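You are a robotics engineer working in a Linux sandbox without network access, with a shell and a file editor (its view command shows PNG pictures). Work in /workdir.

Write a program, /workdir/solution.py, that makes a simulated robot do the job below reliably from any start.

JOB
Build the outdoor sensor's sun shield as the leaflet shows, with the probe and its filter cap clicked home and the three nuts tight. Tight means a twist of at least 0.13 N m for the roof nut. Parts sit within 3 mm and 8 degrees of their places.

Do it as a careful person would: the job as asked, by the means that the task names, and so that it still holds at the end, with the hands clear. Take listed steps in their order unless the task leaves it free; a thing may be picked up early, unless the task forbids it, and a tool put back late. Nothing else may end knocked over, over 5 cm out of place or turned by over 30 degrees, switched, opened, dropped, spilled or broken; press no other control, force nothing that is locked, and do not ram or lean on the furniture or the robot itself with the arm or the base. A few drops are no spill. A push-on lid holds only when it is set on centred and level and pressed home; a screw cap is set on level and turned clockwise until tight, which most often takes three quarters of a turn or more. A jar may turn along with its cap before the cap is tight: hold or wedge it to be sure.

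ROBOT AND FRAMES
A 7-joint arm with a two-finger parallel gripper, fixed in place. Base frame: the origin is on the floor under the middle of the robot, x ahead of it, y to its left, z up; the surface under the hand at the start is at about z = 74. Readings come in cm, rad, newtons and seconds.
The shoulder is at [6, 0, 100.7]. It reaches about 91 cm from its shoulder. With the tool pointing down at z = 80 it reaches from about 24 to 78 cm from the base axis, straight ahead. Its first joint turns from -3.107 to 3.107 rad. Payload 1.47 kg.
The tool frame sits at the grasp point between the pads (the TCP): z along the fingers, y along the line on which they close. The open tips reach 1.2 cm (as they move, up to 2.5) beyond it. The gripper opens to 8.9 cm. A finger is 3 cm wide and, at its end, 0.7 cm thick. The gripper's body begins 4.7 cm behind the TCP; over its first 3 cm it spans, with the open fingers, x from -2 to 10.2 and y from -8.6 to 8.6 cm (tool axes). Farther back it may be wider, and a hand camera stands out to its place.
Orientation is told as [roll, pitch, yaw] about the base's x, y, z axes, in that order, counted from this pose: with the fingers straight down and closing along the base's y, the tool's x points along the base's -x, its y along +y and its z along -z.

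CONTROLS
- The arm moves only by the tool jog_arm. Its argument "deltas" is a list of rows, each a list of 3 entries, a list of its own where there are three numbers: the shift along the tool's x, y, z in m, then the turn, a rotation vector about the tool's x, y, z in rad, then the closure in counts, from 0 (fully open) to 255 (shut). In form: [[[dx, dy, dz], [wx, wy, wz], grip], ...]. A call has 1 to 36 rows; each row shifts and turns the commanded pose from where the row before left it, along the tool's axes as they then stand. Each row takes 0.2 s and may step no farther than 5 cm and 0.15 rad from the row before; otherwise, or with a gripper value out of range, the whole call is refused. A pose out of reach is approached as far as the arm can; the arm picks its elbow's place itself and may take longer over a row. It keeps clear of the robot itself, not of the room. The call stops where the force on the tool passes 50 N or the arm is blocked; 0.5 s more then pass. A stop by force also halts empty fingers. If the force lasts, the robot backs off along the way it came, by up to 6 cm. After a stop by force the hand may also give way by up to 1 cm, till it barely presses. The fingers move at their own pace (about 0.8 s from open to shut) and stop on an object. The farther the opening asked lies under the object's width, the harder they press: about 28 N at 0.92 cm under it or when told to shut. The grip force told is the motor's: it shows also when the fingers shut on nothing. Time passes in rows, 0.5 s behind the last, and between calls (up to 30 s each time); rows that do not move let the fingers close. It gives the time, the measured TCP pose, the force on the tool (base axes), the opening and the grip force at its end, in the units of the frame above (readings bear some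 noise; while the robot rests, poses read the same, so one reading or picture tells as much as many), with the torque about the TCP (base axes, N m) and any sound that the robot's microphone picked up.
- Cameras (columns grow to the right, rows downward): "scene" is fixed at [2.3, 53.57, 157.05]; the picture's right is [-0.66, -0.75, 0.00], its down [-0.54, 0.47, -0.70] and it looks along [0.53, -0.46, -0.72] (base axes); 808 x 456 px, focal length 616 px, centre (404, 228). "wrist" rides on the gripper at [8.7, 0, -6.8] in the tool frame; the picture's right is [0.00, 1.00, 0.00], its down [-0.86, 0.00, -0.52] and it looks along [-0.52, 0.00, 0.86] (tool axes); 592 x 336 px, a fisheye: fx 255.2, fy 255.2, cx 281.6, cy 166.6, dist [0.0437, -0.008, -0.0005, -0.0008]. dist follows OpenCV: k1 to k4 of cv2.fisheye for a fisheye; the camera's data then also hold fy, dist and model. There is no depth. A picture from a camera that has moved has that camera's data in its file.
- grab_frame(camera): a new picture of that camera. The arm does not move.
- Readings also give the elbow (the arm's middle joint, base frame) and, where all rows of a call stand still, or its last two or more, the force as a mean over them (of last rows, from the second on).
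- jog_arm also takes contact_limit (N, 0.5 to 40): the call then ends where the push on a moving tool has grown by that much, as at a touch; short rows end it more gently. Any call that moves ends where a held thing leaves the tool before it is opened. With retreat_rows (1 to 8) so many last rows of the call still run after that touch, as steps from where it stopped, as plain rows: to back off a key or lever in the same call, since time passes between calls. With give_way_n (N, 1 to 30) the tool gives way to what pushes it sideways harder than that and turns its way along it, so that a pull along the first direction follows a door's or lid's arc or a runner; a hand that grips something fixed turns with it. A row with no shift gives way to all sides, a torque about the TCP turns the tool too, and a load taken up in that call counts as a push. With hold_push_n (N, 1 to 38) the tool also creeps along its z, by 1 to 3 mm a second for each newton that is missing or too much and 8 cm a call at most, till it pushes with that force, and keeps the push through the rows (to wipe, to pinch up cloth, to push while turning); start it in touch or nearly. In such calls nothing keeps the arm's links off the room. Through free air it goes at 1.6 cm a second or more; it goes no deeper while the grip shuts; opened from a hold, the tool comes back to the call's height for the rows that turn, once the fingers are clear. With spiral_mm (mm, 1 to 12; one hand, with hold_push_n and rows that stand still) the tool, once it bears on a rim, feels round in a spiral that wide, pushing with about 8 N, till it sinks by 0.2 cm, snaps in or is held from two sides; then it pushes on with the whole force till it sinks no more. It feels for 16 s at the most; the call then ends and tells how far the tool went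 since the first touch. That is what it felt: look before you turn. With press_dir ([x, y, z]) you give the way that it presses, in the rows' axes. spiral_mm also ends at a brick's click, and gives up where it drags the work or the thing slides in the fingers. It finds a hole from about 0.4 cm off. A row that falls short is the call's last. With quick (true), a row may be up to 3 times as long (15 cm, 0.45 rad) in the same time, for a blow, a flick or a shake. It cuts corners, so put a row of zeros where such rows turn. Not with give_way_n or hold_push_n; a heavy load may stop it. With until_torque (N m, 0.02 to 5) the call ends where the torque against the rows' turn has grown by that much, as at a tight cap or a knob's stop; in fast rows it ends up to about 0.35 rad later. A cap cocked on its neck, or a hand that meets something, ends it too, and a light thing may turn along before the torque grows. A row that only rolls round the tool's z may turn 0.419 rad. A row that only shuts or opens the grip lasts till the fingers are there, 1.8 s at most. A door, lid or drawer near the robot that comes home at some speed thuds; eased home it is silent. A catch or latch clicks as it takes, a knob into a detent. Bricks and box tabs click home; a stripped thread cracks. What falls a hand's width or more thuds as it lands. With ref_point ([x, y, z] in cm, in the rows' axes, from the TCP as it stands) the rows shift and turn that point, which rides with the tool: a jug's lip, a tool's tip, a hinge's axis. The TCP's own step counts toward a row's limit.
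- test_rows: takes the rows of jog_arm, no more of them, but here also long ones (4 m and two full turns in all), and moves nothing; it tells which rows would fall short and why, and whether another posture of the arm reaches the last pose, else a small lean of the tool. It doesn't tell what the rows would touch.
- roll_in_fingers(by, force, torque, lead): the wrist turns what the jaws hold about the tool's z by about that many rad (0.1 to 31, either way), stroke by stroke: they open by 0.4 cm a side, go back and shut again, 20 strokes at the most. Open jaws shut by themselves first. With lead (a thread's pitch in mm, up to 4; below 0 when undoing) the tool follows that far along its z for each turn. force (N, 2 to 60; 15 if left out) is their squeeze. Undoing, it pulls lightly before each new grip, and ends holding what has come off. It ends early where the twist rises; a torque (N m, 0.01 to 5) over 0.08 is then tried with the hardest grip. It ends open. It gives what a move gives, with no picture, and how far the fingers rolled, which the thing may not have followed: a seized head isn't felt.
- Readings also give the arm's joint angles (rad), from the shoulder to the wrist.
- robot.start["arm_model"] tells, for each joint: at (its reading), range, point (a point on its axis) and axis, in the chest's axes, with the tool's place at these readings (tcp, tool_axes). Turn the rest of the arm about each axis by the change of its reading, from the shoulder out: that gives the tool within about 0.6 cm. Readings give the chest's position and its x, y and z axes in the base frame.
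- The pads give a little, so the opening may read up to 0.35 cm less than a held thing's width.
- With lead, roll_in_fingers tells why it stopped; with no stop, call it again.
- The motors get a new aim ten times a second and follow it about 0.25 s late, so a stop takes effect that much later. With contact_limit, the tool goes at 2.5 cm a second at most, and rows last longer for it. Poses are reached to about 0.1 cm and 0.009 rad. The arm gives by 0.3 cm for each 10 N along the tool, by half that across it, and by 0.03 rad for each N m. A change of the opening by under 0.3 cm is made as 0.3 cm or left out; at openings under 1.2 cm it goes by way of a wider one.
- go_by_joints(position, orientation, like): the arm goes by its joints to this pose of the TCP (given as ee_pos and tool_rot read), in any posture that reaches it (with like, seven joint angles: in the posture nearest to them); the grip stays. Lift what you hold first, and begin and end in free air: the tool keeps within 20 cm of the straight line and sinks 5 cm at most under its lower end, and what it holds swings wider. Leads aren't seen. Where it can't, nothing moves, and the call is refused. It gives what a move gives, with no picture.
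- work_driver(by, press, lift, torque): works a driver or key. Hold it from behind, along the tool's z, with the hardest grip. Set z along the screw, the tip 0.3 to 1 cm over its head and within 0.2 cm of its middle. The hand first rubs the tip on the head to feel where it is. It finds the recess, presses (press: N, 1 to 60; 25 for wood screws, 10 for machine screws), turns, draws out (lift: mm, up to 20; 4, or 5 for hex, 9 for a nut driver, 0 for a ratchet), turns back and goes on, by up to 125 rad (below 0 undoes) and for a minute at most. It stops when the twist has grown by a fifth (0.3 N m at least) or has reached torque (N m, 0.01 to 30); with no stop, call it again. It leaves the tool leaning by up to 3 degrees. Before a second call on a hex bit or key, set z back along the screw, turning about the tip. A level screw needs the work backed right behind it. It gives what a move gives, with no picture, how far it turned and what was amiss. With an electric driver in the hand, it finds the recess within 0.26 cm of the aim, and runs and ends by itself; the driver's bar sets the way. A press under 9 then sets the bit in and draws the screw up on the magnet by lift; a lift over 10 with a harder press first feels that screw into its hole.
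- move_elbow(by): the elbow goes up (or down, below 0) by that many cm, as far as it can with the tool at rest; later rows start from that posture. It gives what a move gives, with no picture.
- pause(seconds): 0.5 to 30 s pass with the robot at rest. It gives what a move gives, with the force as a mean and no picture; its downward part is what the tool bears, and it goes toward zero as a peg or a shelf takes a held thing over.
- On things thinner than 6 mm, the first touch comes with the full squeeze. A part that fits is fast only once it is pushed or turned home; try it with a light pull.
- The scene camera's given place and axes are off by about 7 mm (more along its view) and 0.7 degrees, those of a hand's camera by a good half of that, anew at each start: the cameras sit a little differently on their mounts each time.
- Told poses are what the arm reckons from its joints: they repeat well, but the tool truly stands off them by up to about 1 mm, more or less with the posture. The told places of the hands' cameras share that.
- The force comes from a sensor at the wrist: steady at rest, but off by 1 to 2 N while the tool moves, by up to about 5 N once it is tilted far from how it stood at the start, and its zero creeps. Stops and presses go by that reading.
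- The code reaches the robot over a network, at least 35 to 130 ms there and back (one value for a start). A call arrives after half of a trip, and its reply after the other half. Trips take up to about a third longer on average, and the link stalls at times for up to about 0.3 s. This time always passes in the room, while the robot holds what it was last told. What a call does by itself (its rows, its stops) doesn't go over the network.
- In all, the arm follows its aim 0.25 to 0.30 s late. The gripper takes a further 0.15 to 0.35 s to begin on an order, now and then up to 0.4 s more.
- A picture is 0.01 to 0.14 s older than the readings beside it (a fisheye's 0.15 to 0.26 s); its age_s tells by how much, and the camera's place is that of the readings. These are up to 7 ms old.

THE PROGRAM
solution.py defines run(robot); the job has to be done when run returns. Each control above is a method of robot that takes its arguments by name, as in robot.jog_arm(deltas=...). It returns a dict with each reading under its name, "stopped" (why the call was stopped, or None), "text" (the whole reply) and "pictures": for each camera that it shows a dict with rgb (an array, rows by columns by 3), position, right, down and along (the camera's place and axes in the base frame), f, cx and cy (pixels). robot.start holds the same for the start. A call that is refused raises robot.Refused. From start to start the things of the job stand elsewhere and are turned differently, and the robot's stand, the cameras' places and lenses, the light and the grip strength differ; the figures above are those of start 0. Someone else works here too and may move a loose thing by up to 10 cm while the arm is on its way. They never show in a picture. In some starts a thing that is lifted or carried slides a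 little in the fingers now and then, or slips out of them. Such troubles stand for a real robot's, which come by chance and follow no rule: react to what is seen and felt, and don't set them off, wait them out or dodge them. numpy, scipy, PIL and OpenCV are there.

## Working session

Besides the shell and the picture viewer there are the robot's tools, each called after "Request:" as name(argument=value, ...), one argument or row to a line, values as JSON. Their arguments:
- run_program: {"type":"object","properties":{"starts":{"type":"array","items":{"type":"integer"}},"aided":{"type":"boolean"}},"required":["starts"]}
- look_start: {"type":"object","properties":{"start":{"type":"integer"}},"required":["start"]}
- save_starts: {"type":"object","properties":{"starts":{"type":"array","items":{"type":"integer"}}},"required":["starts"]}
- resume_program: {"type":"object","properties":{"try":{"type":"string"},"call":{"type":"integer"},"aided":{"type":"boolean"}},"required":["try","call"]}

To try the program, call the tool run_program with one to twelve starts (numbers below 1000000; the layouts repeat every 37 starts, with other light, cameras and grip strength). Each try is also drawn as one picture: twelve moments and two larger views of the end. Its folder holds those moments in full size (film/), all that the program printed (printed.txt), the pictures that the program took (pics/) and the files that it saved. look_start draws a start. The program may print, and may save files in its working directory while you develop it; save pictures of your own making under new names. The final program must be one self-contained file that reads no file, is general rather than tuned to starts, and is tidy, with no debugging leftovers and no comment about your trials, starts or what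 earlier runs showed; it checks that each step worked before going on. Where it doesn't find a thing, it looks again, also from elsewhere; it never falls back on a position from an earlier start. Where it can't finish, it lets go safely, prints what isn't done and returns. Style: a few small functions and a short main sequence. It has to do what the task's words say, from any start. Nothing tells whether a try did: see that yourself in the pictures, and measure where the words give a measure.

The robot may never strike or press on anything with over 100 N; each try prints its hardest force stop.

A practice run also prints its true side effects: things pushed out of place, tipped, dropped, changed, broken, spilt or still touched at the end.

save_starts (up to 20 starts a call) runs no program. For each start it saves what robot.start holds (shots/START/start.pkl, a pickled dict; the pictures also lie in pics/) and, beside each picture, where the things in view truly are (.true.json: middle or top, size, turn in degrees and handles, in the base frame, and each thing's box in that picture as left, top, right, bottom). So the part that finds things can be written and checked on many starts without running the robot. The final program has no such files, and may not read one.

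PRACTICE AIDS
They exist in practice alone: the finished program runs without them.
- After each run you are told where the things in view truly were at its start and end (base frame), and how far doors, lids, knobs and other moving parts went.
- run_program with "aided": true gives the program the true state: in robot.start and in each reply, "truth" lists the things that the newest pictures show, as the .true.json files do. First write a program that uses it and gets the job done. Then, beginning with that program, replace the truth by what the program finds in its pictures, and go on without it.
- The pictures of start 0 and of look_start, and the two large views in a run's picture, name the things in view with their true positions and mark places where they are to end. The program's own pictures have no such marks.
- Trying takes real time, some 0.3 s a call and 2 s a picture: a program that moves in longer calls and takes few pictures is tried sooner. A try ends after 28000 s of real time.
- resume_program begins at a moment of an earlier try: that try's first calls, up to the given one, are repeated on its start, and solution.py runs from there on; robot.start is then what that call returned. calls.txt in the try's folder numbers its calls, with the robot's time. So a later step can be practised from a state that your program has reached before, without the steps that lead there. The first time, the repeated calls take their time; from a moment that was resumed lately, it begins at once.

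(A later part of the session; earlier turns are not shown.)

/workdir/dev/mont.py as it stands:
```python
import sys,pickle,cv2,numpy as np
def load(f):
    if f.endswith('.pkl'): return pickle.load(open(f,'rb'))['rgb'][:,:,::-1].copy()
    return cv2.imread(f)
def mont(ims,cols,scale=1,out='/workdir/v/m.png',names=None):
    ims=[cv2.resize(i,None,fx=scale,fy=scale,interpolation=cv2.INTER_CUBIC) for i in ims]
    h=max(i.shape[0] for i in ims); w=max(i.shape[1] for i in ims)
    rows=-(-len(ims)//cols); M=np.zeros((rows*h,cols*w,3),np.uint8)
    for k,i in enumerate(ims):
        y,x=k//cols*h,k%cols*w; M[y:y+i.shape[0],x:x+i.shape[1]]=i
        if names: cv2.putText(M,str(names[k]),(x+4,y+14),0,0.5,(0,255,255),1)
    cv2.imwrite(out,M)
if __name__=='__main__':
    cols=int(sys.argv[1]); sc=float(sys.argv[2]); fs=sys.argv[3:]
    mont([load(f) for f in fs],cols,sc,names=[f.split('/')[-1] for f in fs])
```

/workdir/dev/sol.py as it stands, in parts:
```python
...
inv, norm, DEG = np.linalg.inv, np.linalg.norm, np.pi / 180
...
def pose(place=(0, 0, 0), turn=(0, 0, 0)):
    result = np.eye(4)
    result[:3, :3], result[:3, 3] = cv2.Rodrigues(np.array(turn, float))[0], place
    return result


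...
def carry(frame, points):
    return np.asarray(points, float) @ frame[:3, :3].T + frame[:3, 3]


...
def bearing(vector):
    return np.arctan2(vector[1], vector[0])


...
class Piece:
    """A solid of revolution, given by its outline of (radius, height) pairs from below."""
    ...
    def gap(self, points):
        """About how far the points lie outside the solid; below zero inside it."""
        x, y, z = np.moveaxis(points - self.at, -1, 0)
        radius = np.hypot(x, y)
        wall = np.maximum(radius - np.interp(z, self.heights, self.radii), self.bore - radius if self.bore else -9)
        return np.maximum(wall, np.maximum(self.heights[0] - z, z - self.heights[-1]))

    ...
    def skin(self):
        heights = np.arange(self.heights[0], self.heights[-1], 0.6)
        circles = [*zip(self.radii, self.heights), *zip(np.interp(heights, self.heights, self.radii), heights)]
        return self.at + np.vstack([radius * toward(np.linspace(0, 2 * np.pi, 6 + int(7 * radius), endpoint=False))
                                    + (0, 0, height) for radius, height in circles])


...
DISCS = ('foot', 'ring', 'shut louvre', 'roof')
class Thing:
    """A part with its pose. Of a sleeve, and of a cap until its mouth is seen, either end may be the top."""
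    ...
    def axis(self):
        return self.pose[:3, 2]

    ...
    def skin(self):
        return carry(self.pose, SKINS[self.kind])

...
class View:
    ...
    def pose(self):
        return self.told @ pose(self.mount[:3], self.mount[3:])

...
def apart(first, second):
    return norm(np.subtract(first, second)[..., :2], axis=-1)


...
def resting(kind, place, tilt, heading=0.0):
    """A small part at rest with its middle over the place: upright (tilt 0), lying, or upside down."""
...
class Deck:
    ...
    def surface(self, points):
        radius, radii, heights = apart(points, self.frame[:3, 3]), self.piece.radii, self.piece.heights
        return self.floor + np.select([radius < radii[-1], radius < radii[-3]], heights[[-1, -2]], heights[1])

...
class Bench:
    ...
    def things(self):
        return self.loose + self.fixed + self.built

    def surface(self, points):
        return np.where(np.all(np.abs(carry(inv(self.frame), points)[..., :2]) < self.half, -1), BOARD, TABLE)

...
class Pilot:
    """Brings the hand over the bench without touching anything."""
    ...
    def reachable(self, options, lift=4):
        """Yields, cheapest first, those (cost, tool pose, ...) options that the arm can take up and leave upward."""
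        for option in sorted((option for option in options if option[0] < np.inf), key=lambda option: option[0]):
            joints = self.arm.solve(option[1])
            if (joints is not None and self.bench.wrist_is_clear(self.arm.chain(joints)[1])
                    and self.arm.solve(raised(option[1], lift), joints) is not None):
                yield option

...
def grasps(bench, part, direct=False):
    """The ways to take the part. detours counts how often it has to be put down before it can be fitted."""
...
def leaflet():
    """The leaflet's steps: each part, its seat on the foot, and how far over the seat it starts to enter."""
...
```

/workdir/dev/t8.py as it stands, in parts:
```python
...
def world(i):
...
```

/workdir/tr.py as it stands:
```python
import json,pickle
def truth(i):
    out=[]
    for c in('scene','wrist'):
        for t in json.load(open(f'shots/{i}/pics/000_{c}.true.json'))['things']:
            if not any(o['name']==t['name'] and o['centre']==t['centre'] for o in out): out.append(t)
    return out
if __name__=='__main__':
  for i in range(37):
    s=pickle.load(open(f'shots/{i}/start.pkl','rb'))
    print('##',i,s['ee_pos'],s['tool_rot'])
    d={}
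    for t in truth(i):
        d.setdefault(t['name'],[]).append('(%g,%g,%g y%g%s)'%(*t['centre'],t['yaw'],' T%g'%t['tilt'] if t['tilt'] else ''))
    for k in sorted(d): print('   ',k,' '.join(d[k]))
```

View /workdir/v/a.png

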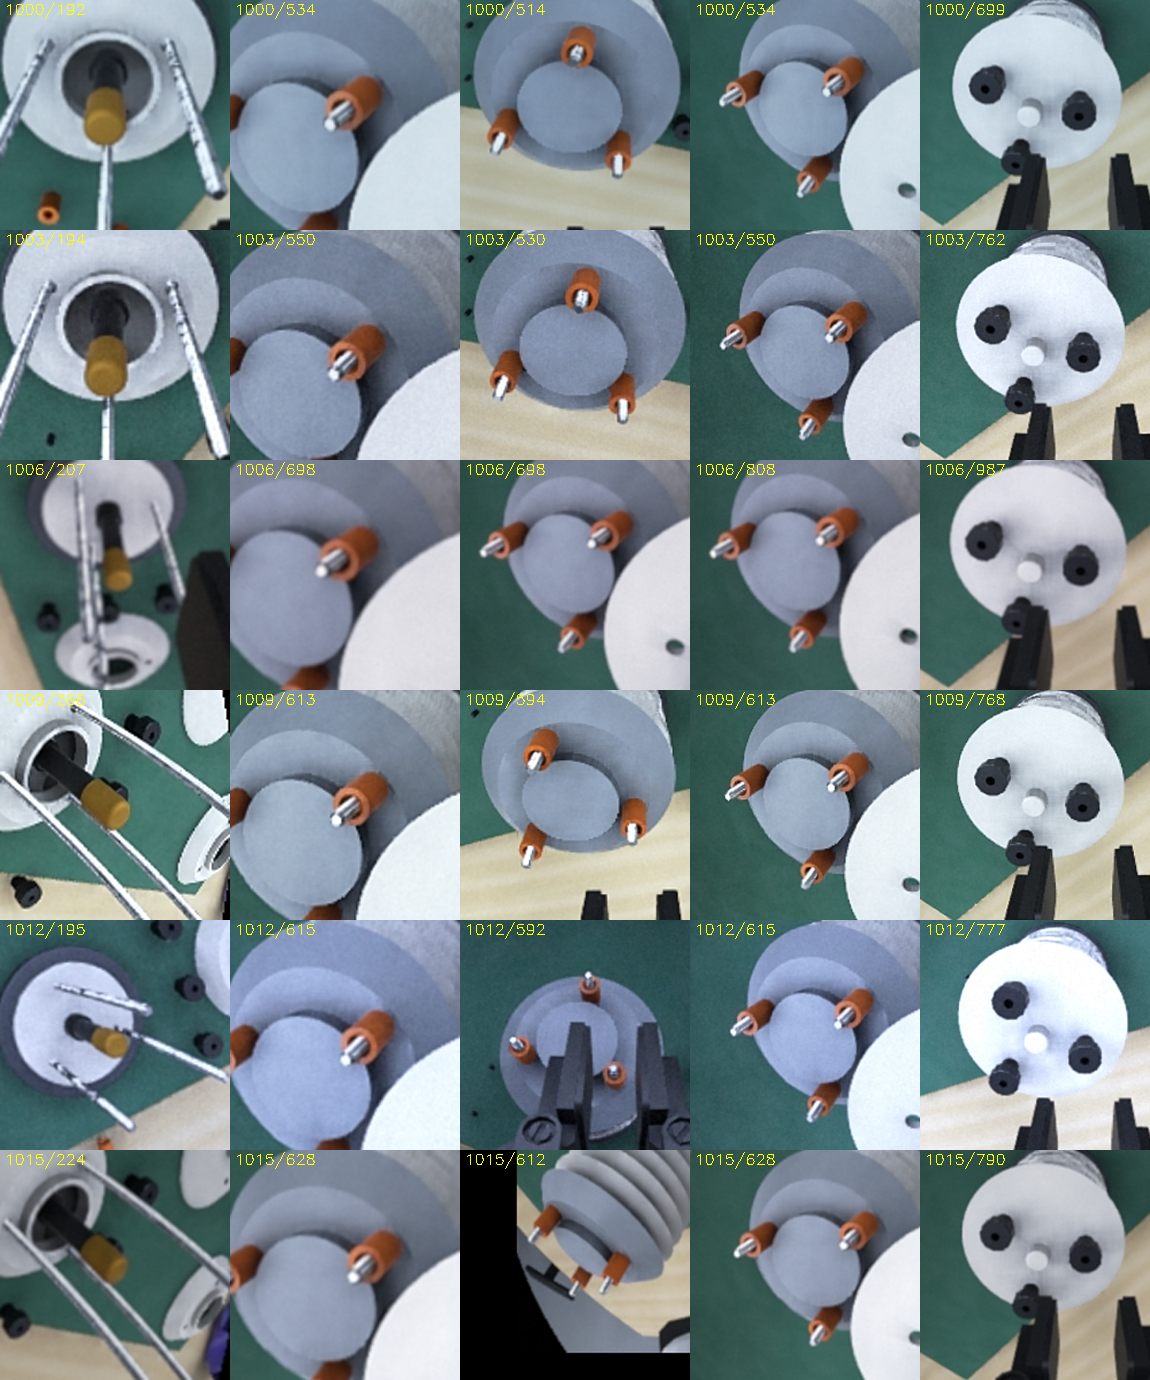

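View /workdir/v/b.png

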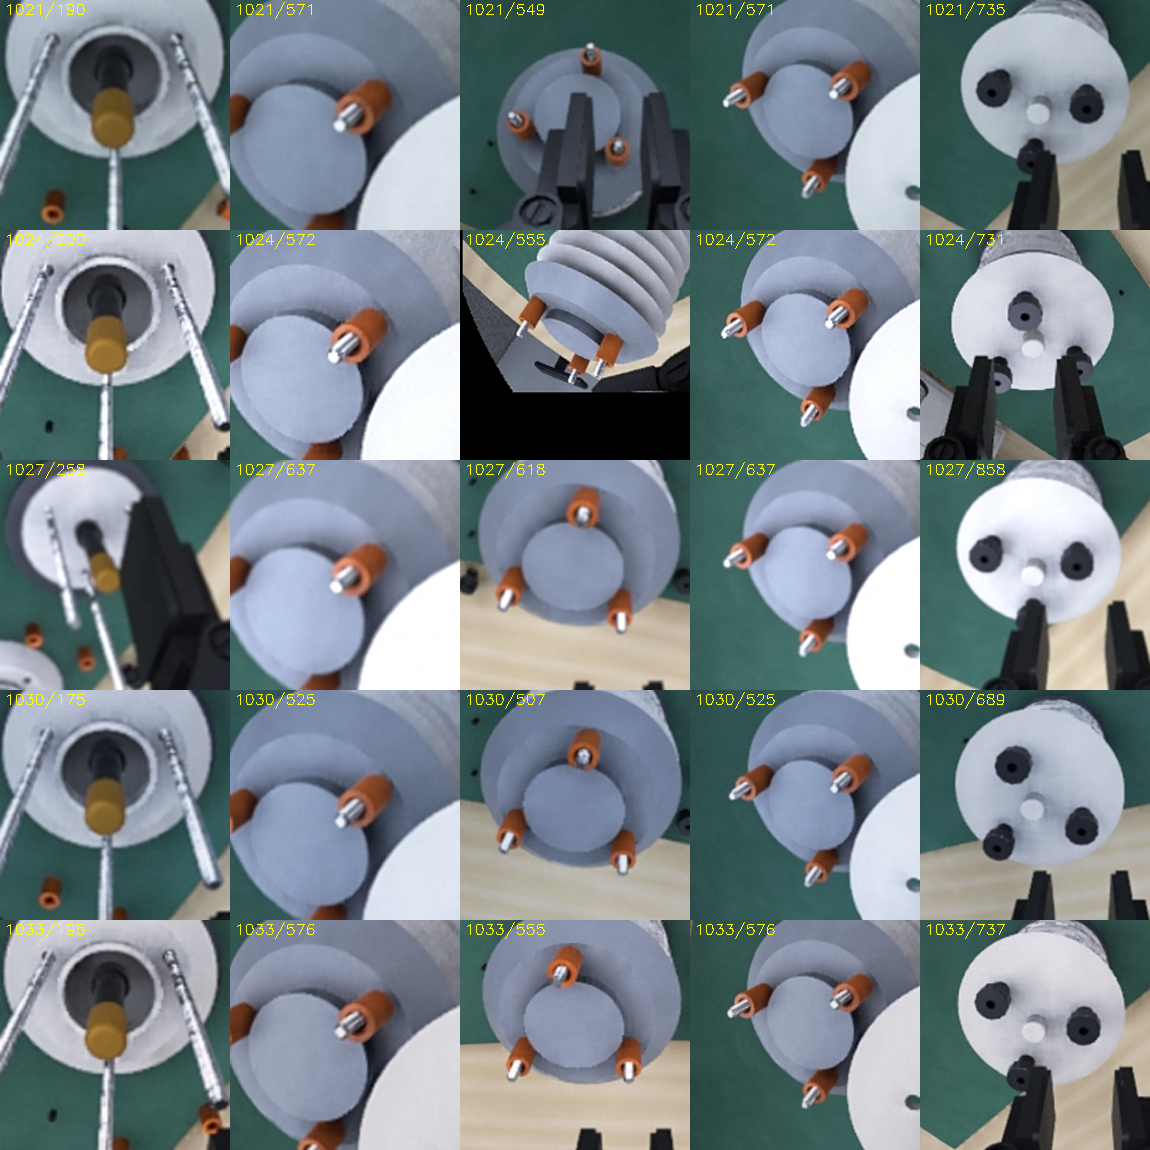

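```bash
cd /workdir && cat dev/dry.py && grep -n "def world" -A22 dev/t8.py && cat dev/t61.py | head -50; grep -n "def hand_boxes" -B12 -A16 src/*.py; sed -n 85,125p runs/031_start1018/calls.txt | tr '\n' ';'
```

```text
"""dry run of the control flow on a kinematic stand-in (no pictures)"""
from h import *
import sol
from t8 import world
class Fake:
    class Refused(Exception): pass
    def __init__(s,arm): s.arm=arm; s.T=arm.pose.copy(); s.j=arm.joints.copy(); s.w=8.89; s.n=0; s.width=None
    def out(s,**k):
        s.n+=1; s.sw=getattr(s,'sw',0)+(sys._getframe(4).f_code.co_name=='swing'); j=s.arm.solve(s.T,s.j)
        if j is None: print('   UNREACHABLE',s.T[:3,3],[f.name for f in __import__('traceback').extract_stack()[-6:-2]])
        else: s.j=j
        return {'joint angles':s.j,'width':s.w,'ft_force':[0,0,0],'moment':[0,0,.02*getattr(s,'tw',0)],'ee_pos':s.T[:3,3].copy(),'tool_rot':Rotation.from_matrix((s.T@hand(np.pi).T)[:3,:3]).as_euler('xyz'),'stopped':None,**k}
    def jog_arm(s,deltas,**k):
        for d,w,g in deltas:
            assert norm(d)<=.0501 and norm(w)<=.15; s.T=s.T@pose(np.array(d)*100,w)
            s.w=8.89*(1-g/255); s.tw=getattr(s,'tw',0)+1 if g==255 and abs(abs(w[2])-.012)<1e-4 else 0
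            if sys._getframe(3).f_code.co_name=='swing': j=s.arm.solve(s.T,s.j); s.j=s.j if j is None else j
            if g==255: s.w=s.width or 0
        return s.out(heard='snap' if sys._getframe(4).f_code.co_name=='press' and sys._getframe(5).f_code.co_name=='push_in' else None)
    def go_by_joints(s,position,orientation,like):
        if os.environ.get('R'): raise s.Refused
        s.T=pose(position,Rotation.from_euler('xyz',orientation).as_rotvec())@hand(np.pi); s.j=np.array(like); return s.out()
    def roll_in_fingers(s,**k): return {**s.out(),'stopped':'rose to the torque asked for'}
for i in map(int,sys.argv[1:]):
    arm,b=world(i); job=Job.__new__(Job); job.arm,job.bench,job.pilot,job.rounds=arm,b,Pilot(arm,b),0; F=arm.robot=Fake(arm); t0=time.process_time(); log=[]
    arm.look=lambda:None
    job.refit=lambda *a:True; job.see_held=lambda v:None; job.see_foot=lambda *a:True; job.has_caught=lambda:True
    def fm(v,c): c.either_way=False
    sol.find_mouth=fm; sol.note=(lambda *w: print('  ',*[np.round(x,2) if isinstance(x,(float,np.ndarray)) else x for x in w])) if os.environ.get('V') else lambda *w: log.append(w[0]+str(np.round(w[3:],0)) if w[0]=='put' else 'D%d'%w[1] if w[0]=='detour' else '') 
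    def find(kind):
        p=job.next_of(kind,arm.pose[:3,3],100)
        job.pilot.view_of(p.middle,22 if kind in DISCS else 19,bearing(p.middle)); return p,[None]
    job.find=find; hv=job.hover
    def hover(k):
        p,g=hv(k); F.width=g.width; return p,g
    job.hover=hover
    def seated(): arm.rise(6); job.look_at_foot(); return True
    job.is_seated=seated; job.take_stock=lambda:(job.survey(),job.look_at_foot())
    F.log=lambda *a:print('  ',*a); F.truth=[{'name':'shield roof','centre':[60,0,76],'yaw':0,'tilt':0}]; rng=np.random.default_rng(i)
    exec(open('/workdir/dev/faults.py').read())
    if os.environ.get('P'):
        b.take_stock=lambda *a:None
        try:
            for name in os.environ['P'].split(','): globals()[name](job,F,rng)
        except Done: continue
    for st in leaflet()[:int(os.environ.get('U',99))]:
        if not job.next_of(st[0],arm.pose[:3,3]): log.append('(no %s)'%st[0]); b.built.append(Thing(st[0],job.foot.pose@st[1])); continue
        if os.environ.get('S') and st[0] in ('cap','roof','sleeve','nut') and st[0]!=b.built[-1].kind:
            keep=list(b.loose); globals()[os.environ['S'] if st[0] in('sleeve','nut') else 'beside'](job,F,rng,st[0]); b.loose=keep
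        try: job.build(*st)
        except GiveUp as e: log.append('GIVEUP %s'%e); break
    job.withdraw()
    if os.environ.get('S'): verify(job,F,rng,'nut')
    print(i,F.n,F.sw,'%.0fs'%(time.process_time()-t0),*[l for l in log if l],flush=True)
4:def world(i):
5-    r=R(); r.start=pickle.load(open(f'shots/{i}/start.pkl','rb')); arm=Arm(r); T=truth(i); f=[t for t in T if t['name']=='shield foot'][0]
6-    F=pose((*f['centre'][:2],75),(0,0,(f['yaw']+90)*DEG))
7-    v=[View(r.start['pictures']['scene'])]; fr,_=find_board(v,arm.pose[:3,3]); yaw=-45*DEG if i==16 else 0
8-    b=Bench(pose(f['centre'][:2]+[75],(0,0,yaw))@pose((6,0,0)),np.array([15.75,39.7])); b.built=[Thing('foot',F)]
9-    for t in T:
10-        k=NAMES[t['name']]
11-        if k=='foot': continue
12-        if k in DISCS: b.loose.append(Thing(k,pose((*t['centre'][:2],75),(0,0,(t['yaw']+90)*DEG))))
13-        else:
14-            floor=b.surface(np.array(t['centre'])); b.loose.append(resting(k,(*t['centre'][:2],floor),round(t['tilt']/90)*np.pi/2,(t['yaw']+90)*DEG))
15-    return arm,b
16-if __name__=='__main__':
17-  for i in map(int,sys.argv[1:]):
18-    arm,b=world(i); P=Pilot(arm,b); out=[]; t0=time.time()
19-    for kind,seat,entry in leaflet():
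20-        t=next((t for t in b.loose if t.kind==kind),None)
21-        if t:
22-            g=next(P.reachable(grasps(b,t)),None)
23-            if g is None: out.append('NONE %s %s'%(kind,t.middle))
24-            elif g.cost>1.6 and kind not in('cap','shut louvre'): out.append('%s%s %.1f'%(kind[:3],'L' if t.lying else '',g.cost))
25-            elif kind in('nut','sleeve'): out.append('%s%.0f/%.1f'%(kind[0],np.arcsin(g.tool[2,0])/DEG,b.gaps(g.tool,g.opening,skip=t)[2]))
26-            b.loose.remove(t)
from h import *
import rp
job=rp.at('024_start11',647)
b,pilot=job.bench,job.pilot; foot=b.built[0]; b.failed=[]
print([t.kind for t in b.built], [t.kind for t in b.loose])
full=list(b.built); 
for kind,built in (('nut',full),('sleeve',full[:10])):
  b.built=built; b.loose=[]
  for ang in (-20,90):
    for tilt,rel in ((0,0),(np.pi,0),(np.pi/2,0),(np.pi/2,25),(np.pi/2,45),(np.pi/2,65),(np.pi/2,90),(np.pi/2,135),(np.pi/2,180)):
        if kind=='sleeve' and (tilt==np.pi or rel>90): continue
        a=(ang+17)*DEG; d=6
        while True:
            p=resting(kind,(*(foot.middle+d*toward(a))[:2],BOARD),tilt,a+rel*DEG); s=p.skin()
            if apart(s[s[:,2]<BOARD+1.2],foot.middle).min()>5.8: break
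            d+=.05
        t0=time.time(); g=next(pilot.reachable(grasps(b,p)),None)
        if g is None: print(kind,ang,'%.0f'%(tilt/DEG),rel,'d %.2f'%d,None); continue
        x,_,z=carry(inv(g.tool),s).T
        print(kind,ang,'%.0f'%(tilt/DEG),rel,'d %.2f'%d,'way',pilot.way_to(g.tool,3.5) is not None,len(list(pilot.places_over(raised(g.tool,4),job.arm.solve(g.tool),2.5))),'cost %.1f det %d turn %.0f lean %.0f w %.1f/%.1f cov %.2f mid x %.2f z %.2f'%(g.cost,g.detours,wrap(heading_of(g.tool)-a)/DEG,np.arcsin(g.tool[2,0])/DEG,g.width,g.opening,np.mean((x>-1.5)&(z<tip_reach(g.width))),carry(inv(g.tool),p.middle)[0],tip_reach(g.width)-carry(inv(g.tool),p.middle)[2]),'gap %.2f'%b.gaps(g.tool,g.opening)[2],'%.1fs'%(time.time()-t0))
src/a_geom.py-178-
src/a_geom.py-179-
src/a_geom.py-180-def move(things, motion):
src/a_geom.py-181-    for thing in things:
src/a_geom.py-182-        thing.pose = motion @ thing.pose
src/a_geom.py-183-
src/a_geom.py-184-
src/a_geom.py-185-def tip_reach(opening):
src/a_geom.py-186-    """How far the fingertips stand beyond the TCP."""
src/a_geom.py-187-    return np.sqrt(30.25 - (opening / 2 - 0.9) ** 2) - 3.0
src/a_geom.py-188-
src/a_geom.py-189-
src/a_geom.py:190:def hand_boxes(opening):
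src/a_geom.py-191-    """Lower and upper corners, in the tool frame, of boxes around the fingers, the body and the camera."""
src/a_geom.py-192-    tip, inner = tip_reach(opening), opening / 2
src/a_geom.py-193-    boxes = []
src/a_geom.py-194-    for half, thickness, back, front in ((1.5, 0.75, tip - 1.6, tip), (1.5, 1.25, tip - 3.8, tip - 1.6),
src/a_geom.py-195-                                         (1.9, 3.2, -4.7, tip - 3.8)):
src/a_geom.py-196-        boxes += [[(-half, inner, back), (half, inner + thickness, front)],
src/a_geom.py-197-                  [(-half, -inner - thickness, back), (half, -inner, front)]]
src/a_geom.py-198-    wide = max(5.2, inner + 4.15)
src/a_geom.py-199-    return np.array(boxes + [[(-2.3, -wide, -7.7), (2.7, wide, -4.67)], [(-4.0, -5.0, -20), (4.7, 5.0, -7.7)],
src/a_geom.py-200-                             [(2.2, -2.3, -9.3), (10.2, 2.3, -4.7)], [(-5.6, -1.6, -12.6), (-3.0, 1.6, -8.2)]])
85 199.3 s jog_arm;86 201.0 s go_by_joints;87 203.9 s go_by_joints;88 204.1 s grab_frame;89 205.5 s go_by_joints;90 205.6 s grab_frame;91 209.0 s go_by_joints;92 209.1 s grab_frame;93 214.8 s go_by_joints;94 214.9 s grab_frame;95 218.3 s go_by_joints;96 218.5 s grab_frame;97 228.8 s go_by_joints;98 228.9 s grab_frame;99 239.9 s jog_arm;100 241.2 s go_by_joints;101 241.4 s grab_frame;102 244.7 s go_by_joints;103 244.9 s grab_frame;104 249.7 s go_by_joints;105 249.8 s grab_frame;106 251.1 s go_by_joints;107 251.3 s grab_frame;108 253.8 s go_by_joints;109 254.0 s grab_frame;110 257.9 s go_by_joints;111 258.1 s grab_frame;112 260.6 s go_by_joints;113 260.7 s grab_frame;114 270.3 s go_by_joints;115 270.4 s grab_frame;116 281.5 s go_by_joints;117 284.1 s jog_arm;118 284.3 s grab_frame;119 287.7 s go_by_joints;120 287.8 s grab_frame;121 292.4 s go_by_joints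;122 292.6 s grab_frame;123 294.9 s go_by_joints;124 295.0 s grab_frame;125 299.0 s go_by_joints;
```

```bash
cd /workdir && cat dev/mk.py && cat dev/faults.py && cat dev/main.py; ls runs/031_start1018/pics/*.png | xargs -n1 basename | tr '\n' ' '
```

```text
"""mk.py final|logged : writes solution.py (self-contained either way)"""
import sys,re,glob,shutil
src=''.join(open(f).read() for f in sorted(glob.glob('/workdir/src/[a-z]_*.py')))
n=1+max(int(p.split('/')[-1][:3]) for p in glob.glob('/workdir/runs/[0-9]*')); open('/workdir/old/sol%03d.py'%n,'w').write(src); open('/workdir/dev/sol.py','w').write(src)
if sys.argv[1]=='final':
    out=src[:src.index('\n\ndef note(')]; out=re.sub(r'; note\(.*','',out); out=re.sub(r'(?m)^ *note\(.*\n','',out); assert 'note(' not in out
else:
    main=open('/workdir/dev/main.py').read()
    main=main.replace("sys.path.insert(0,'/workdir/dev')\nimport sol\n","import types\nsol=sys.modules['sol']=types.ModuleType('sol'); exec(compile(SRC,'sol.py','exec'),sol.__dict__)\n").replace('from rec import Rec\n',open('/workdir/dev/rec.py').read()+'\n')
    main=main.replace("json.load(open('/workdir/dev/cfg.json'))",sys.argv[2])
    import pickle
    ids={tuple(pickle.load(open(f,'rb'))['ee_pos']):int(f.split('/')[-2])%37 for f in glob.glob('/workdir/shots/*/start.pkl')}
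    out='SRC=%r\nIDS=%r\n'%(src,ids)+main+open('/workdir/dev/faults.py').read()
compile(out,'solution.py','exec'); open('/workdir/solution.py','w').write(out); print('run',n,len(out.split('\n')),'lines, longest',max(map(len,out.split('\n'))))

class Done(Exception): pass
def stop(job,robot,rng): raise Done
def truths(job,robot,kinds,near=None,r=99):
    robot.log('   T',[(t['name'][-6:],t['centre'],t['yaw'],t['tilt']) for t in robot.truth or [] if any(k in t['name'] for k in kinds) and (near is None or apart(t['centre'],near)<r)])
def lay_beside(job,robot,rng):
    """lays the sleeves and nuts against the foot"""
    arm,bench,foot=job.arm,job.bench,job.foot; orig=job.next_of; angles=list(rng.permutation(6)*60*DEG+rng.uniform(0,1))
    for kind in ['sleeve','nut']*2:
        keep=[t for t in bench.loose if t.kind==kind and (apart(t.middle,foot.middle)<9.5 or t.lying)]
        def nxt(kind,near,handicap=0): return min((t for t in bench.loose if t.kind==kind and (not handicap or apart(t.middle,foot.middle)>9.5 and not t.lying)),key=lambda t:apart(t.middle,near),default=None)
        if not nxt(kind,foot.middle,1): continue
        job.next_of=nxt
        try:
            job.pick(kind); a=angles.pop(); opts=[]; want=rng.choice([0,45,-45,90,-90,135,-135,180]); up=upright_lean(arm.held)
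            for rel,h in itertools.product(range(-135,181,45),np.arange(.1,2.2,.3)):
                tool=hand(a+np.pi+rel*DEG,60*DEG); p=Thing(kind,tool@arm.held.pose); s=p.skin()
                d=5.95-((s-p.middle)@toward(a)).min(); tool=pose((*(foot.middle+d*toward(a)-p.middle)[:2],BOARD+h-s[:,2].min()))@tool
                opts.append((bench.crowding(tool,arm.opening+.6)*.1+h/2+abs(wrap((rel-want)*DEG)),tool))
            for _,tool in itertools.islice(job.pilot.reachable(opts),5):
                if job.pilot.travel(tool,2):
                    arm.slide(tool,.5,contact_limit=4); p=Thing(kind,arm.pose@arm.held.pose); arm.grip(arm.opening+.6); arm.rise(4)
                    bench.loose.append(resting(kind,(*p.middle[:2],BOARD),np.pi/2,a)); break
            else: job.put_down()
        except Retry as e: robot.log('   X',e); job.take_stock()
        finally: del job.next_of
    job.take_stock(); truths(job,robot,['nut','sleeve']); robot.log('   X laid',[(t.kind,round(float(apart(t.middle,foot.middle)),1),bool(t.lying)) for t in bench.loose if t.kind in('nut','sleeve')])
def tow_virtual(job,robot,rng):
    arm,bench,foot=job.arm,job.bench,job.foot; steps=leaflet()
    for kind,n in (('sleeve',9),('nut',13)):
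        bench.built[1:]=[Thing(k,foot.pose@s) for k,s,_ in steps[:n]]
        def nxt(kind,near,handicap=0): return min((t for t in bench.loose if t.kind==kind and (not handicap or apart(t.middle,foot.middle)<9.5)),key=lambda t:apart(t.middle,near),default=None)
        job.next_of=nxt; job.take_stock=lambda: bench.take_stock(job.survey(),bench.frame[:3,3],55)
        for _ in range(6):
            if not nxt(kind,foot.middle,1): break
            try:
                robot.log('   X tow',kind); direct=job.pick(kind); robot.log('   X picked',direct,arm.opening); truths(job,robot,[kind],arm.pose[:3,3],6); job.put_down(); job.pilot.view_of(bench.loose[-1].middle,19,0); truths(job,robot,[kind],bench.loose[-1].middle,5)
            except (Retry,GiveUp) as e:
                robot.log('   X',e)
                if arm.held: job.put_down()
def drop_disc(job,robot,rng,where):
    arm,bench,foot=job.arm,job.bench,job.foot; u=rng.uniform
    others=[t for t in bench.loose if t.kind in DISCS and apart(t.middle,0)<72]
    spot={'nuts':carry(foot.pose,(u(-7,1),u(-14,-11),0)),'sleeves':carry(foot.pose,(u(-6,5),u(11,14),0)),'edge':carry(foot.pose,(u(-14,-8),rng.choice([-1,1])*u(10,30),0)),
          'table':carry(foot.pose,(u(-22,-16),u(-25,25),0)),'disc':others[rng.integers(len(others))].middle+u(2,9)*toward(u(0,6.3)) if others else foot.middle-(20,0,0),'foot':foot.middle+u(9.5,11)*toward(rng.choice([0,np.pi])+u(-.3,.3)+bearing(foot.middle))}[where]
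    for h in (u(5,9),18):
        tool=pose((*spot[:2],BOARD+h+2))@hand(bearing(spot))
        if job.pilot.room(tool)>1.5 and job.pilot.travel(tool): break
    robot.log('   X drop',arm.held.kind,where,arm.pose[:3,3]); arm.grip(arm.opening+1.5); arm.rise(3); return spot
def disc_data(job,robot,rng):
    arm,bench=job.arm,job.bench; spots=[]
    for kind,where in zip(rng.permutation(['ring','ring','ring','roof','shut louvre']),rng.permutation(['nuts','sleeves','disc','edge',rng.choice(['table','foot','disc'])])):
        def nxt(kind,near,handicap=0): return min((t for t in bench.loose if t.kind==kind and (not handicap or all(apart(t.middle,s)>11 for s in spots))),key=lambda t:apart(t.middle,near),default=None)
        job.next_of=nxt
        if not nxt(kind,job.foot.middle,1): continue
        try: job.pick(str(kind)); spots.append(drop_disc(job,robot,rng,where))
        except (Retry,GiveUp) as e: robot.log('   X',e)
    del job.next_of; robot.log('   X survey'); job.survey(); job.look_at_foot()
    for s in spots:
        robot.log('   X close',s); s=np.r_[s[:2],BOARD+2]; job.pilot.view_of(s,22,bearing(s))
        c=min((t['centre'] for t in robot.truth if 'louvre' in t['name'] or t['name']=='shield roof'),key=lambda c:apart(c,s))
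        if job.pilot.travel(pose(np.add(c,(0,0,6.5)))@hand(bearing(s)+rng.uniform(-1,1))): arm.look()
    job.arm.robot=None; pickle.dump((job,0,robot.n,0),open('end.pkl','wb')); job.arm.robot=robot
def let_slip(job,robot,kind,spot,height):
    """takes a part, carries it until its lower end is at this height over the spot, and opens"""
    arm=job.arm
    try:
        job.pick(kind); low=carry(arm.pose,arm.held.skin())[:,2].min(); mid=carry(arm.pose,arm.held.middle)
        for up in (0,2,5,10):
            tool=pose((*(spot-mid)[:2],height+up-low))@arm.pose
            if job.pilot.room(tool)>.8 and job.pilot.travel(tool): break
        robot.log('   X slip',kind,arm.pose[:3,3],'from axis %.1f'%apart(spot,job.foot.middle)); arm.grip(arm.opening+1.2); arm.rise(3)
    except Retry as e:
        robot.log('   X',e)
        if arm.held: job.put_down()
    job.take_stock(); truths(job,robot,[kind.split()[-1]]); robot.log('   X sees',[(t.middle,bool(t.lying)) for t in job.bench.loose if t.kind==kind])
def deck(job,robot,rng,kind): let_slip(job,robot,kind,job.foot.middle+rng.uniform(.5,3)*toward(rng.uniform(0,6.3)),BOARD+ROD_TOP+1.2+1.7*(len(job.bench.built)>14))
def beside(job,robot,rng,kind):
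    p=job.next_of(kind,job.arm.pose[:3,3],100); let_slip(job,robot,kind,job.foot.middle+unit((p.middle-job.foot.middle)*(1,1,0))*(rng.uniform(6.5,9) if kind not in DISCS else rng.uniform(10,16)),BOARD+rng.uniform(6,18))
def midway(job,robot,rng,kind):
    p=job.next_of(kind,job.arm.pose[:3,3],100); let_slip(job,robot,kind,p.middle+(job.foot.middle-p.middle)*rng.uniform(0,.4),BOARD+rng.uniform(8,20))
def verify(job,robot,rng,kind):
    arm=job.arm
    for nut in job.bench.built[-3:]:
        top=carry(nut.pose,(0,0,nut.height)); arm.grip(2.9)
        tool=next(job.pilot.reachable([(job.bench.crowding(t,2.9,nut)+abs(wrap(h-bearing(top)))/5,t) for h in HEADINGS for t in [pinch(top,h,0,0,.75,2.0)]]))[1]
        if not job.pilot.travel(tool,3): continue
        arm.look(); truths(job,robot,['nut','foot'],top,4); arm.slide(raised(tool,.9),.5,contact_limit=5); arm.creep(tool); arm.grip(0); rest=arm.load[5]; h0=heading_of(arm.pose); out=[]
        for _ in range(14):
            arm.slide(about(arm.aim[:3,3],(0,0,-.012))@arm.aim); out.append((round(float(wrap(h0-heading_of(arm.pose))),3),round(float(arm.load[5]-rest),3)))
            if abs(arm.load[5]-rest)>.14: break
        robot.log('   X verify',arm.opening,out); arm.grip(2.9); arm.rise(4); arm.look(); truths(job,robot,['nut','foot'],top,4)
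def over_seat(job,robot,rng,kind):
    arm=job.arm; _,seat,entry=leaflet()[len(job.bench.built)-1]
    try:
        for _ in range(4):
            if job.pick(kind): break
            job.put_down()
        job.approach(seat,entry); up=rng.choice([0,2,5,9,12]); arm.rise(up); arm.slide(pose(rng.uniform(.3,.5 if up<9 else 2.5)*toward(rng.uniform(0,6.3)))@arm.aim,contact_limit=4)
        robot.log('   X slip',kind,up,arm.pose[:3,3]); arm.grip(arm.opening+.55); arm.rise(3)
    except Retry as e:
        robot.log('   X',e)
        if arm.held: job.put_down()
    job.take_stock(); truths(job,robot,[kind.split()[-1]]); robot.log('   X sees',[(t.middle,t.axis) for t in job.bench.loose if t.kind==kind],'foot',job.foot.middle)
"""development wrapper: records, logs, saves and restores the job's state"""
import sys,os,pickle,traceback,time,glob,json
sys.path.insert(0,'/workdir/dev')
import sol
from sol import *
from rec import Rec
np.set_printoptions(suppress=True,linewidth=200,precision=2)
def run(robot):
    cfg=json.load(open('/workdir/dev/cfg.json')); robot=Rec(robot); first=0; robot.end=time.time()+60*cfg.get('minutes',120)
    sol.note=lambda *w: robot.log('   >',*[round(float(x),2) if isinstance(x,(float,np.floating)) else x for x in w])
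    sol.print=lambda *w: (print(*w),robot.log('   !!',*w))
    t0=time.process_time()
    if cfg.get('quick_nuts'):
        roll=robot.roll_in_fingers
        robot.roll_in_fingers=lambda **k: {**roll(**{**k,'by':2.5}),'stopped':'torque asked for'}
    try:
        if robot.start['time']>1:
            job,first,robot.n,_=pickle.load(open(glob.glob('/workdir/runs/%s/state%02d_*'%tuple(cfg['state']))[0],'rb')); job.arm.robot=robot
            job.arm.__dict__.setdefault('clicks',0); job.__dict__.setdefault('rounds',1); job.bench.__dict__.setdefault('failed',[]); job.arm.read(robot.start)
            for t,st in zip(job.bench.built[1:],leaflet()): t.pose[2,3]=job.foot.pose[2,3]+st[1][2,3]
        else:
            job=Job(robot); job.get_to_know(); robot.log('   > mount',job.arm.mount*[1,1,1,100,100,100],[t.kind for t in job.bench.loose])
        me=min(IDS.items(),key=lambda i:norm(np.subtract(i[0],robot.start['ee_pos'])))[1] if 'IDS' in globals() else -1
        plan=cfg.get('plan',{}).get(me,[]); robot.log('   > me',me,plan); rng=np.random.default_rng(me+cfg.get('seed',0))
        if 'quick' in plan:
            roll=robot.roll_in_fingers; robot.roll_in_fingers=lambda **k: {**roll(**{**k,'by':2.5}),'stopped':'torque asked for'}
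        for name in plan:
            if name!='quick' and '@' not in name: globals()[name](job,robot,rng)
        for k,step in list(enumerate(leaflet()))[first:cfg.get('until',99)]:
            job.arm.rise(0); job.arm.robot=None
            pickle.dump((job,k,robot.n,job.arm.reply['ee_pos']),open('state%02d_c%d_t%.1f.pkl'%(k,robot.n-1,job.arm.reply['time']),'wb')); job.arm.robot=robot
            robot.log('== step',k,step[0],'cpu %.0f'%(time.process_time()-t0))
            if k in cfg.get('skip',[]): continue
            for name in plan:
                if name.endswith('@%d'%k): globals()[name.split('@')[0]](job,robot,rng,step[0])
            job.build(*step)
            if robot.truth: robot.log('   T',[(t['name'][-6:],t['centre'],t['tilt']) for t in robot.truth if apart(t['centre'],job.foot.middle)<5 and (step[0].split()[-1] in t['name'] or 'foot' in t['name'])][-4:])
        job.withdraw(); robot.log('   X built')
        if 'verify@' in plan: verify(job,robot,rng,'nut'); job.withdraw()
        print('done',job.arm.reply['time'])
    except Exception:
        tb=traceback.format_exc(); robot.log(tb); print(tb.splitlines()[-1])
000_scene.png 000_wrist.png 002_wrist.png 005_wrist.png 007_wrist.png 010_wrist.png 012_wrist.png 015_wrist.png 017_wrist.png 020_wrist.png 026_wrist.png 031_wrist.png 040_wrist.png 049_wrist.png 054_wrist.png 058_wrist.png 073_wrist.png 080_wrist.png 083_wrist.png 088_wrist.png 093_wrist.png 104_wrist.png 109_wrist.png 111_wrist.png 113_wrist.png 116_wrist.png 118_wrist.png 121_wrist.png 125_wrist.png 127_wrist.png 129_wrist.png 131_wrist.png 133_wrist.png 136_wrist.png 138_wrist.png 141_wrist.png 144_wrist.png 147_wrist.png 149_wrist.png 151_wrist.png 153_wrist.png 156_wrist.png 158_wrist.png 161_wrist.png 164_wrist.png 167_wrist.png 169_wrist.png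 171_wrist.png 173_wrist.png 175_wrist.png 177_wrist.png 180_wrist.png 183_wrist.png 185_wrist.png 188_wrist.png 190_wrist.png 192_wrist.png 194_wrist.png 196_wrist.png 198_wrist.png 202_wrist.png 204_wrist.png 206_wrist.png 208_wrist.png 210_wrist.png 212_wrist.png 215_wrist.png 217_wrist.png 221_wrist.png 223_wrist.png 225_wrist.png 227_wrist.png 229_wrist.png 231_wrist.png 233_wrist.png 236_wrist.png 239_wrist.png 241_wrist.png 243_wrist.png 245_wrist.png 247_wrist.png 250_wrist.png 252_wrist.png 254_wrist.png 258_wrist.png 260_wrist.png 262_wrist.png 264_wrist.png 266_wrist.png 268_wrist.png 270_wrist.png 273_wrist.png 276_wrist.png 278_wrist.png 280_wrist.png 282_wrist.png 284_wrist.png 286_wrist.png 289_wrist.png 291_wrist.png 294_wrist.png 296_wrist.png 
```

```bash
cd /workdir && cat > dev/t91.py <<'E'
"""how often is there no hold for a part that fell somewhere among the others?"""
from h import *
from t8 import world
def full(i):
    arm,b=world(i); F=b.built[0].pose
    pr=next(t for t in b.loose if t.kind=='probe')
    nuts=[carry(F,(x,-10,0)) for x in (-6.5,-1.5,3.5)]; slv=[carry(F,(x,10,0)) for x in (-6.5,-1.5,3.5)]
    b.fixed=[Thing('holder',pose(carry(F,(10,-10,0))))]
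    b.loose=[t for t in b.loose if t.kind in DISCS]+[Thing('nut',pose(p)) for p in nuts]+[Thing('sleeve',pose(p)) for p in slv]
    return arm,b,slv
def clear(b,p):
    s=p.skin()
    return all(min(pc.gap(carry(inv(t.pose),s)).min() if not pc.bore else Piece(list(zip(pc.radii,pc.heights))).gap(carry(inv(t.pose),s)).min() for pc in t.pieces)>0.02 for t in b.things if apart(t.middle,p.middle)<10) and apart(p.middle,b.built[0].middle)>5.7
if __name__=='__main__':
  kind=sys.argv[1]; N=int(sys.argv[2]); rng=np.random.default_rng(1); res=[]
  arm,b,slv=full(19); P=Pilot(arm,b); F=b.built[0].pose; steps=leaflet(); print(F[:3,3])
  n={'probe':0,'cap':1,'sleeve':9,'nut':13}[kind]; b.built+=[Thing(k,F@s) for k,s,_ in steps[:n]]
  if n>=9: b.loose=[t for t in b.loose if t.kind in('roof','nut','sleeve')]
  if n>=13: b.loose=[t for t in b.loose if t.kind=='nut']; b.fixed+=[Thing('peg',pose(p)) for p in slv]
  t0=time.time()
  while len(res)<N:
    xy=carry(F,(rng.uniform(-12,17),rng.uniform(-20,20),0)); xy[2]=b.surface(xy)
    if abs(carry(inv(b.frame),xy)[0]+b.half[0])<(3.2 if kind=='probe' else 1.2): continue
    p=resting(kind,xy,np.pi/2 if kind=='probe' else rng.choice([0,np.pi,np.pi/2,np.pi/2,np.pi/2,np.pi/2]),rng.uniform(0,6.3))
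    if not clear(b,p): continue
    g=next(P.reachable(grasps(b,p)),None); res.append(None if g is None else g.detours)
    if g is None: print('none',carry(inv(F),p.middle)[:2].round(1),'lying' if p.lying else 'up' if p.axis[2]>0 else 'down',round(bearing(p.axis)/DEG),sorted((round(float(apart(t.middle,p.middle)-t.radius),1),t.kind) for t in b.things[:len(b.things)-n])[:3])
  print(kind,collections.Counter(res),'%.1fs each'%((time.time()-t0)/N))
E
cd dev; cd ..; (PYTHONPATH=dev timeout 200 python3 dev/t91.py cap 120 > v/o1.txt 2>&1 &  PYTHONPATH=dev timeout 200 python3 dev/t91.py probe 120 > v/o2.txt 2>&1; wait); cat v/o1.txt v/o2.txt
```

```text
Traceback (most recent call last):
  File "/workdir/dev/t91.py", line 2, in <module>
    from h import *
  File "/workdir/dev/h.py", line 6, in <module>
    from sol import *
  File "/workdir/dev/sol.py", line 11, in <module>
    import cv2
ModuleNotFoundError: No module named 'cv2'
Traceback (most recent call last):
  File "/workdir/dev/t91.py", line 2, in <module>
    from h import *
  File "/workdir/dev/h.py", line 6, in <module>
    from sol import *
  File "/workdir/dev/sol.py", line 11, in <module>
    import cv2
ModuleNotFoundError: No module named 'cv2'
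```

```bash
cd /workdir && python3 dev/mont.py 2 1 runs/031_start1018/pics/{083,088,093,104,129,131}_wrist.png
```

```text
(no output)
```

View /workdir/v/m.png

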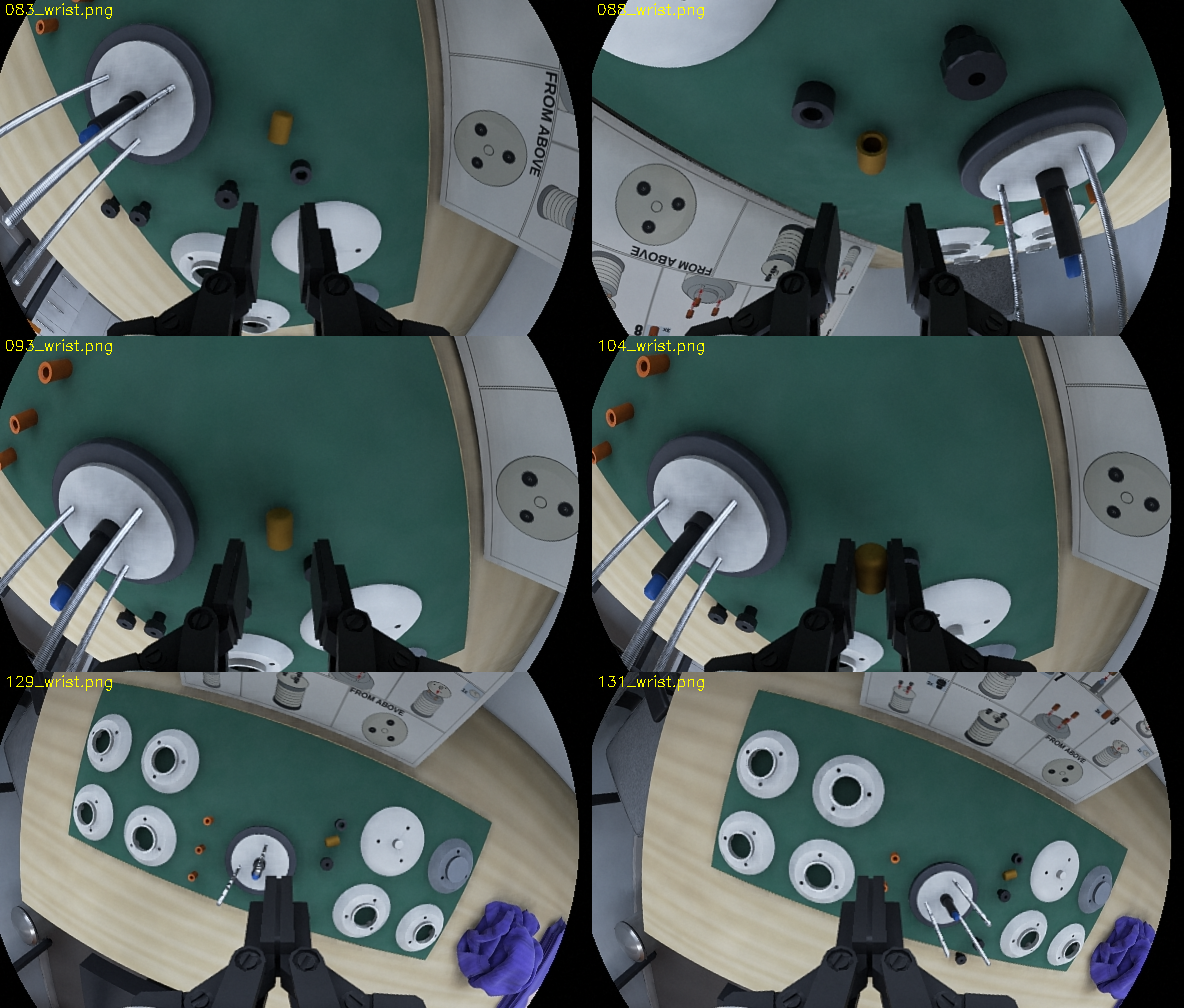

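```bash
cd /workdir && (timeout 200 python3 dev/t91.py cap 120 > v/o1.txt 2>&1 &  timeout 200 python3 dev/t91.py probe 120 > v/o2.txt 2>&1; wait); cat v/o1.txt v/o2.txt
```

```text
[ 62. -15.  75.]
none [ 10.8 -12.3] lying 69 [(1.6, 'holder'), (1.7, 'roof'), (6.7, 'nut')]
none [-11.2  -2.1] lying 134 [(5.7, 'foot'), (8.2, 'nut'), (11.5, 'nut')]
none [16.8 18.2] lying 114 [(1.2, 'ring'), (11.3, 'ring'), (14.5, 'ring')]
none [ 11.8 -12.3] up 0 [(1.8, 'roof'), (2.0, 'holder'), (7.6, 'nut')]
cap Counter({2: 54, 0: 42, 3: 14, 4: 6, None: 4}) 0.3s each
[ 62. -15.  75.]
none [-5.9 13.3] lying 23 [(1.9, 'ring'), (2.7, 'sleeve'), (4.8, 'sleeve')]
none [ 1.5 -9.1] lying 103 [(1.2, 'nut'), (2.2, 'nut'), (3.5, 'foot')]
none [  4.6 -14.7] lying -102 [(1.9, 'roof'), (3.9, 'nut'), (3.9, 'ring')]
none [ 12.8 -11.2] lying 60 [(2.2, 'holder'), (3.1, 'roof'), (8.4, 'nut')]
none [-2.5  8.7] lying 116 [(1.1, 'sleeve'), (3.3, 'foot'), (3.6, 'sleeve')]
none [ -5.8 -13. ] lying 26 [(2.1, 'nut'), (2.2, 'ring'), (4.2, 'nut')]
none [ -3.7 -10.9] lying -81 [(1.4, 'nut'), (1.9, 'nut'), (3.8, 'ring')]
none [ -1.9 -12.4] lying -14 [(1.4, 'nut'), (2.3, 'ring'), (4.2, 'nut')]
probe Counter({2: 87, 0: 22, None: 8, 4: 3}) 0.2s each
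```

```bash
cd /workdir && grep -n "def slices" -A12 src/*.py; grep -n "def resting" -A10 src/*.py; sed -i 's/xy=carry(F,(rng.uniform(-12,17),rng.uniform(-20,20),0));/xy=carry(F,(rng.uniform(-12,17),rng.uniform(-20,20),0) if n<9 else (rng.uniform(-13,13),rng.uniform(-13,13),0));/' dev/t91.py; (timeout 100 python3 dev/t91.py sleeve 80 > v/o1.txt 2>&1 &  timeout 100 python3 dev/t91.py nut 80 > v/o2.txt 2>&1; wait); cat v/o1.txt v/o2.txt
```

```text
src/c_find.py:29:def slices(thing, shrink=0.0):
src/c_find.py-30-    """The thing as convex slices, each given by the points of its two circles."""
src/c_find.py-31-    for piece in thing.pieces:
src/c_find.py-32-        heights = np.clip(piece.heights, piece.heights[0] + shrink, piece.heights[-1] - shrink)
src/c_find.py-33-        circles = [carry(thing.pose, piece.at + circle(*place)) for place in zip(piece.radii - shrink, heights)]
src/c_find.py-34-        yield from (np.vstack(circles[k:k + 2]) for k in np.flatnonzero(np.diff(heights)))
src/c_find.py-35-
src/c_find.py-36-
src/c_find.py-37-def open_pixels(view, things):
src/c_find.py-38-    """1 where the picture shows neither these things, nor the fingers, nor the lens's rim."""
src/c_find.py-39-    outlines = [view.project(points) for thing in things for points in slices(thing)]
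src/c_find.py-40-    mask = paint(np.zeros(view.rgb.shape[:2], np.uint8), outlines)
src/c_find.py-41-    if view.tool is not None:
src/c_find.py:208:def resting(kind, place, tilt, heading=0.0):
src/c_find.py-209-    """A small part at rest with its middle over the place: upright (tilt 0), lying, or upside down."""
src/c_find.py-210-    part = Thing(kind, pose(place, (0, 0, heading)) @ pose(turn=(0, tilt, 0)) @ pose(-SHAPES[kind][0].middle))
src/c_find.py-211-    part.pose = raised(part.pose, part.radius if part.lying else part.height / 2)
src/c_find.py-212-    part.either_way = kind in ('sleeve', 'cap')
src/c_find.py-213-    if kind == 'probe' and not part.lying:
src/c_find.py-214-        part.pose, part.pieces = raised(part.pose, 0.2), part.pieces + SHAPES['holder']
src/c_find.py-215-    return part
src/c_find.py-216-
src/c_find.py-217-
src/c_find.py-218-def best_match(views, signs, options, spot):
[ 62. -15.  75.]
none [ 8.7 -5.7] lying 78 [(3.6, 'holder'), (4.7, 'foot'), (5.8, 'nut')]
none [ 1.1 -7.9] lying 0 [(2.2, 'nut'), (2.3, 'foot'), (2.4, 'nut')]
none [7.6 6.7] lying -145 [(4.4, 'foot'), (5.0, 'peg'), (9.4, 'peg')]
none [ 6.1 -8.1] lying 142 [(2.2, 'nut'), (3.5, 'holder'), (4.4, 'foot')]
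none [-4.2 -9.6] lying 140 [(1.3, 'nut'), (1.8, 'nut'), (4.8, 'foot')]
none [-11.3  12.1] lying -18 [(5.0, 'peg'), (9.8, 'peg'), (10.8, 'foot')]
none [ 8.7 -3.7] lying -19 [(3.7, 'foot'), (5.5, 'holder'), (7.1, 'nut')]
nut Counter({2: 36, 4: 14, 0: 11, 1: 11, None: 7, 3: 1}) 1.0s each
```

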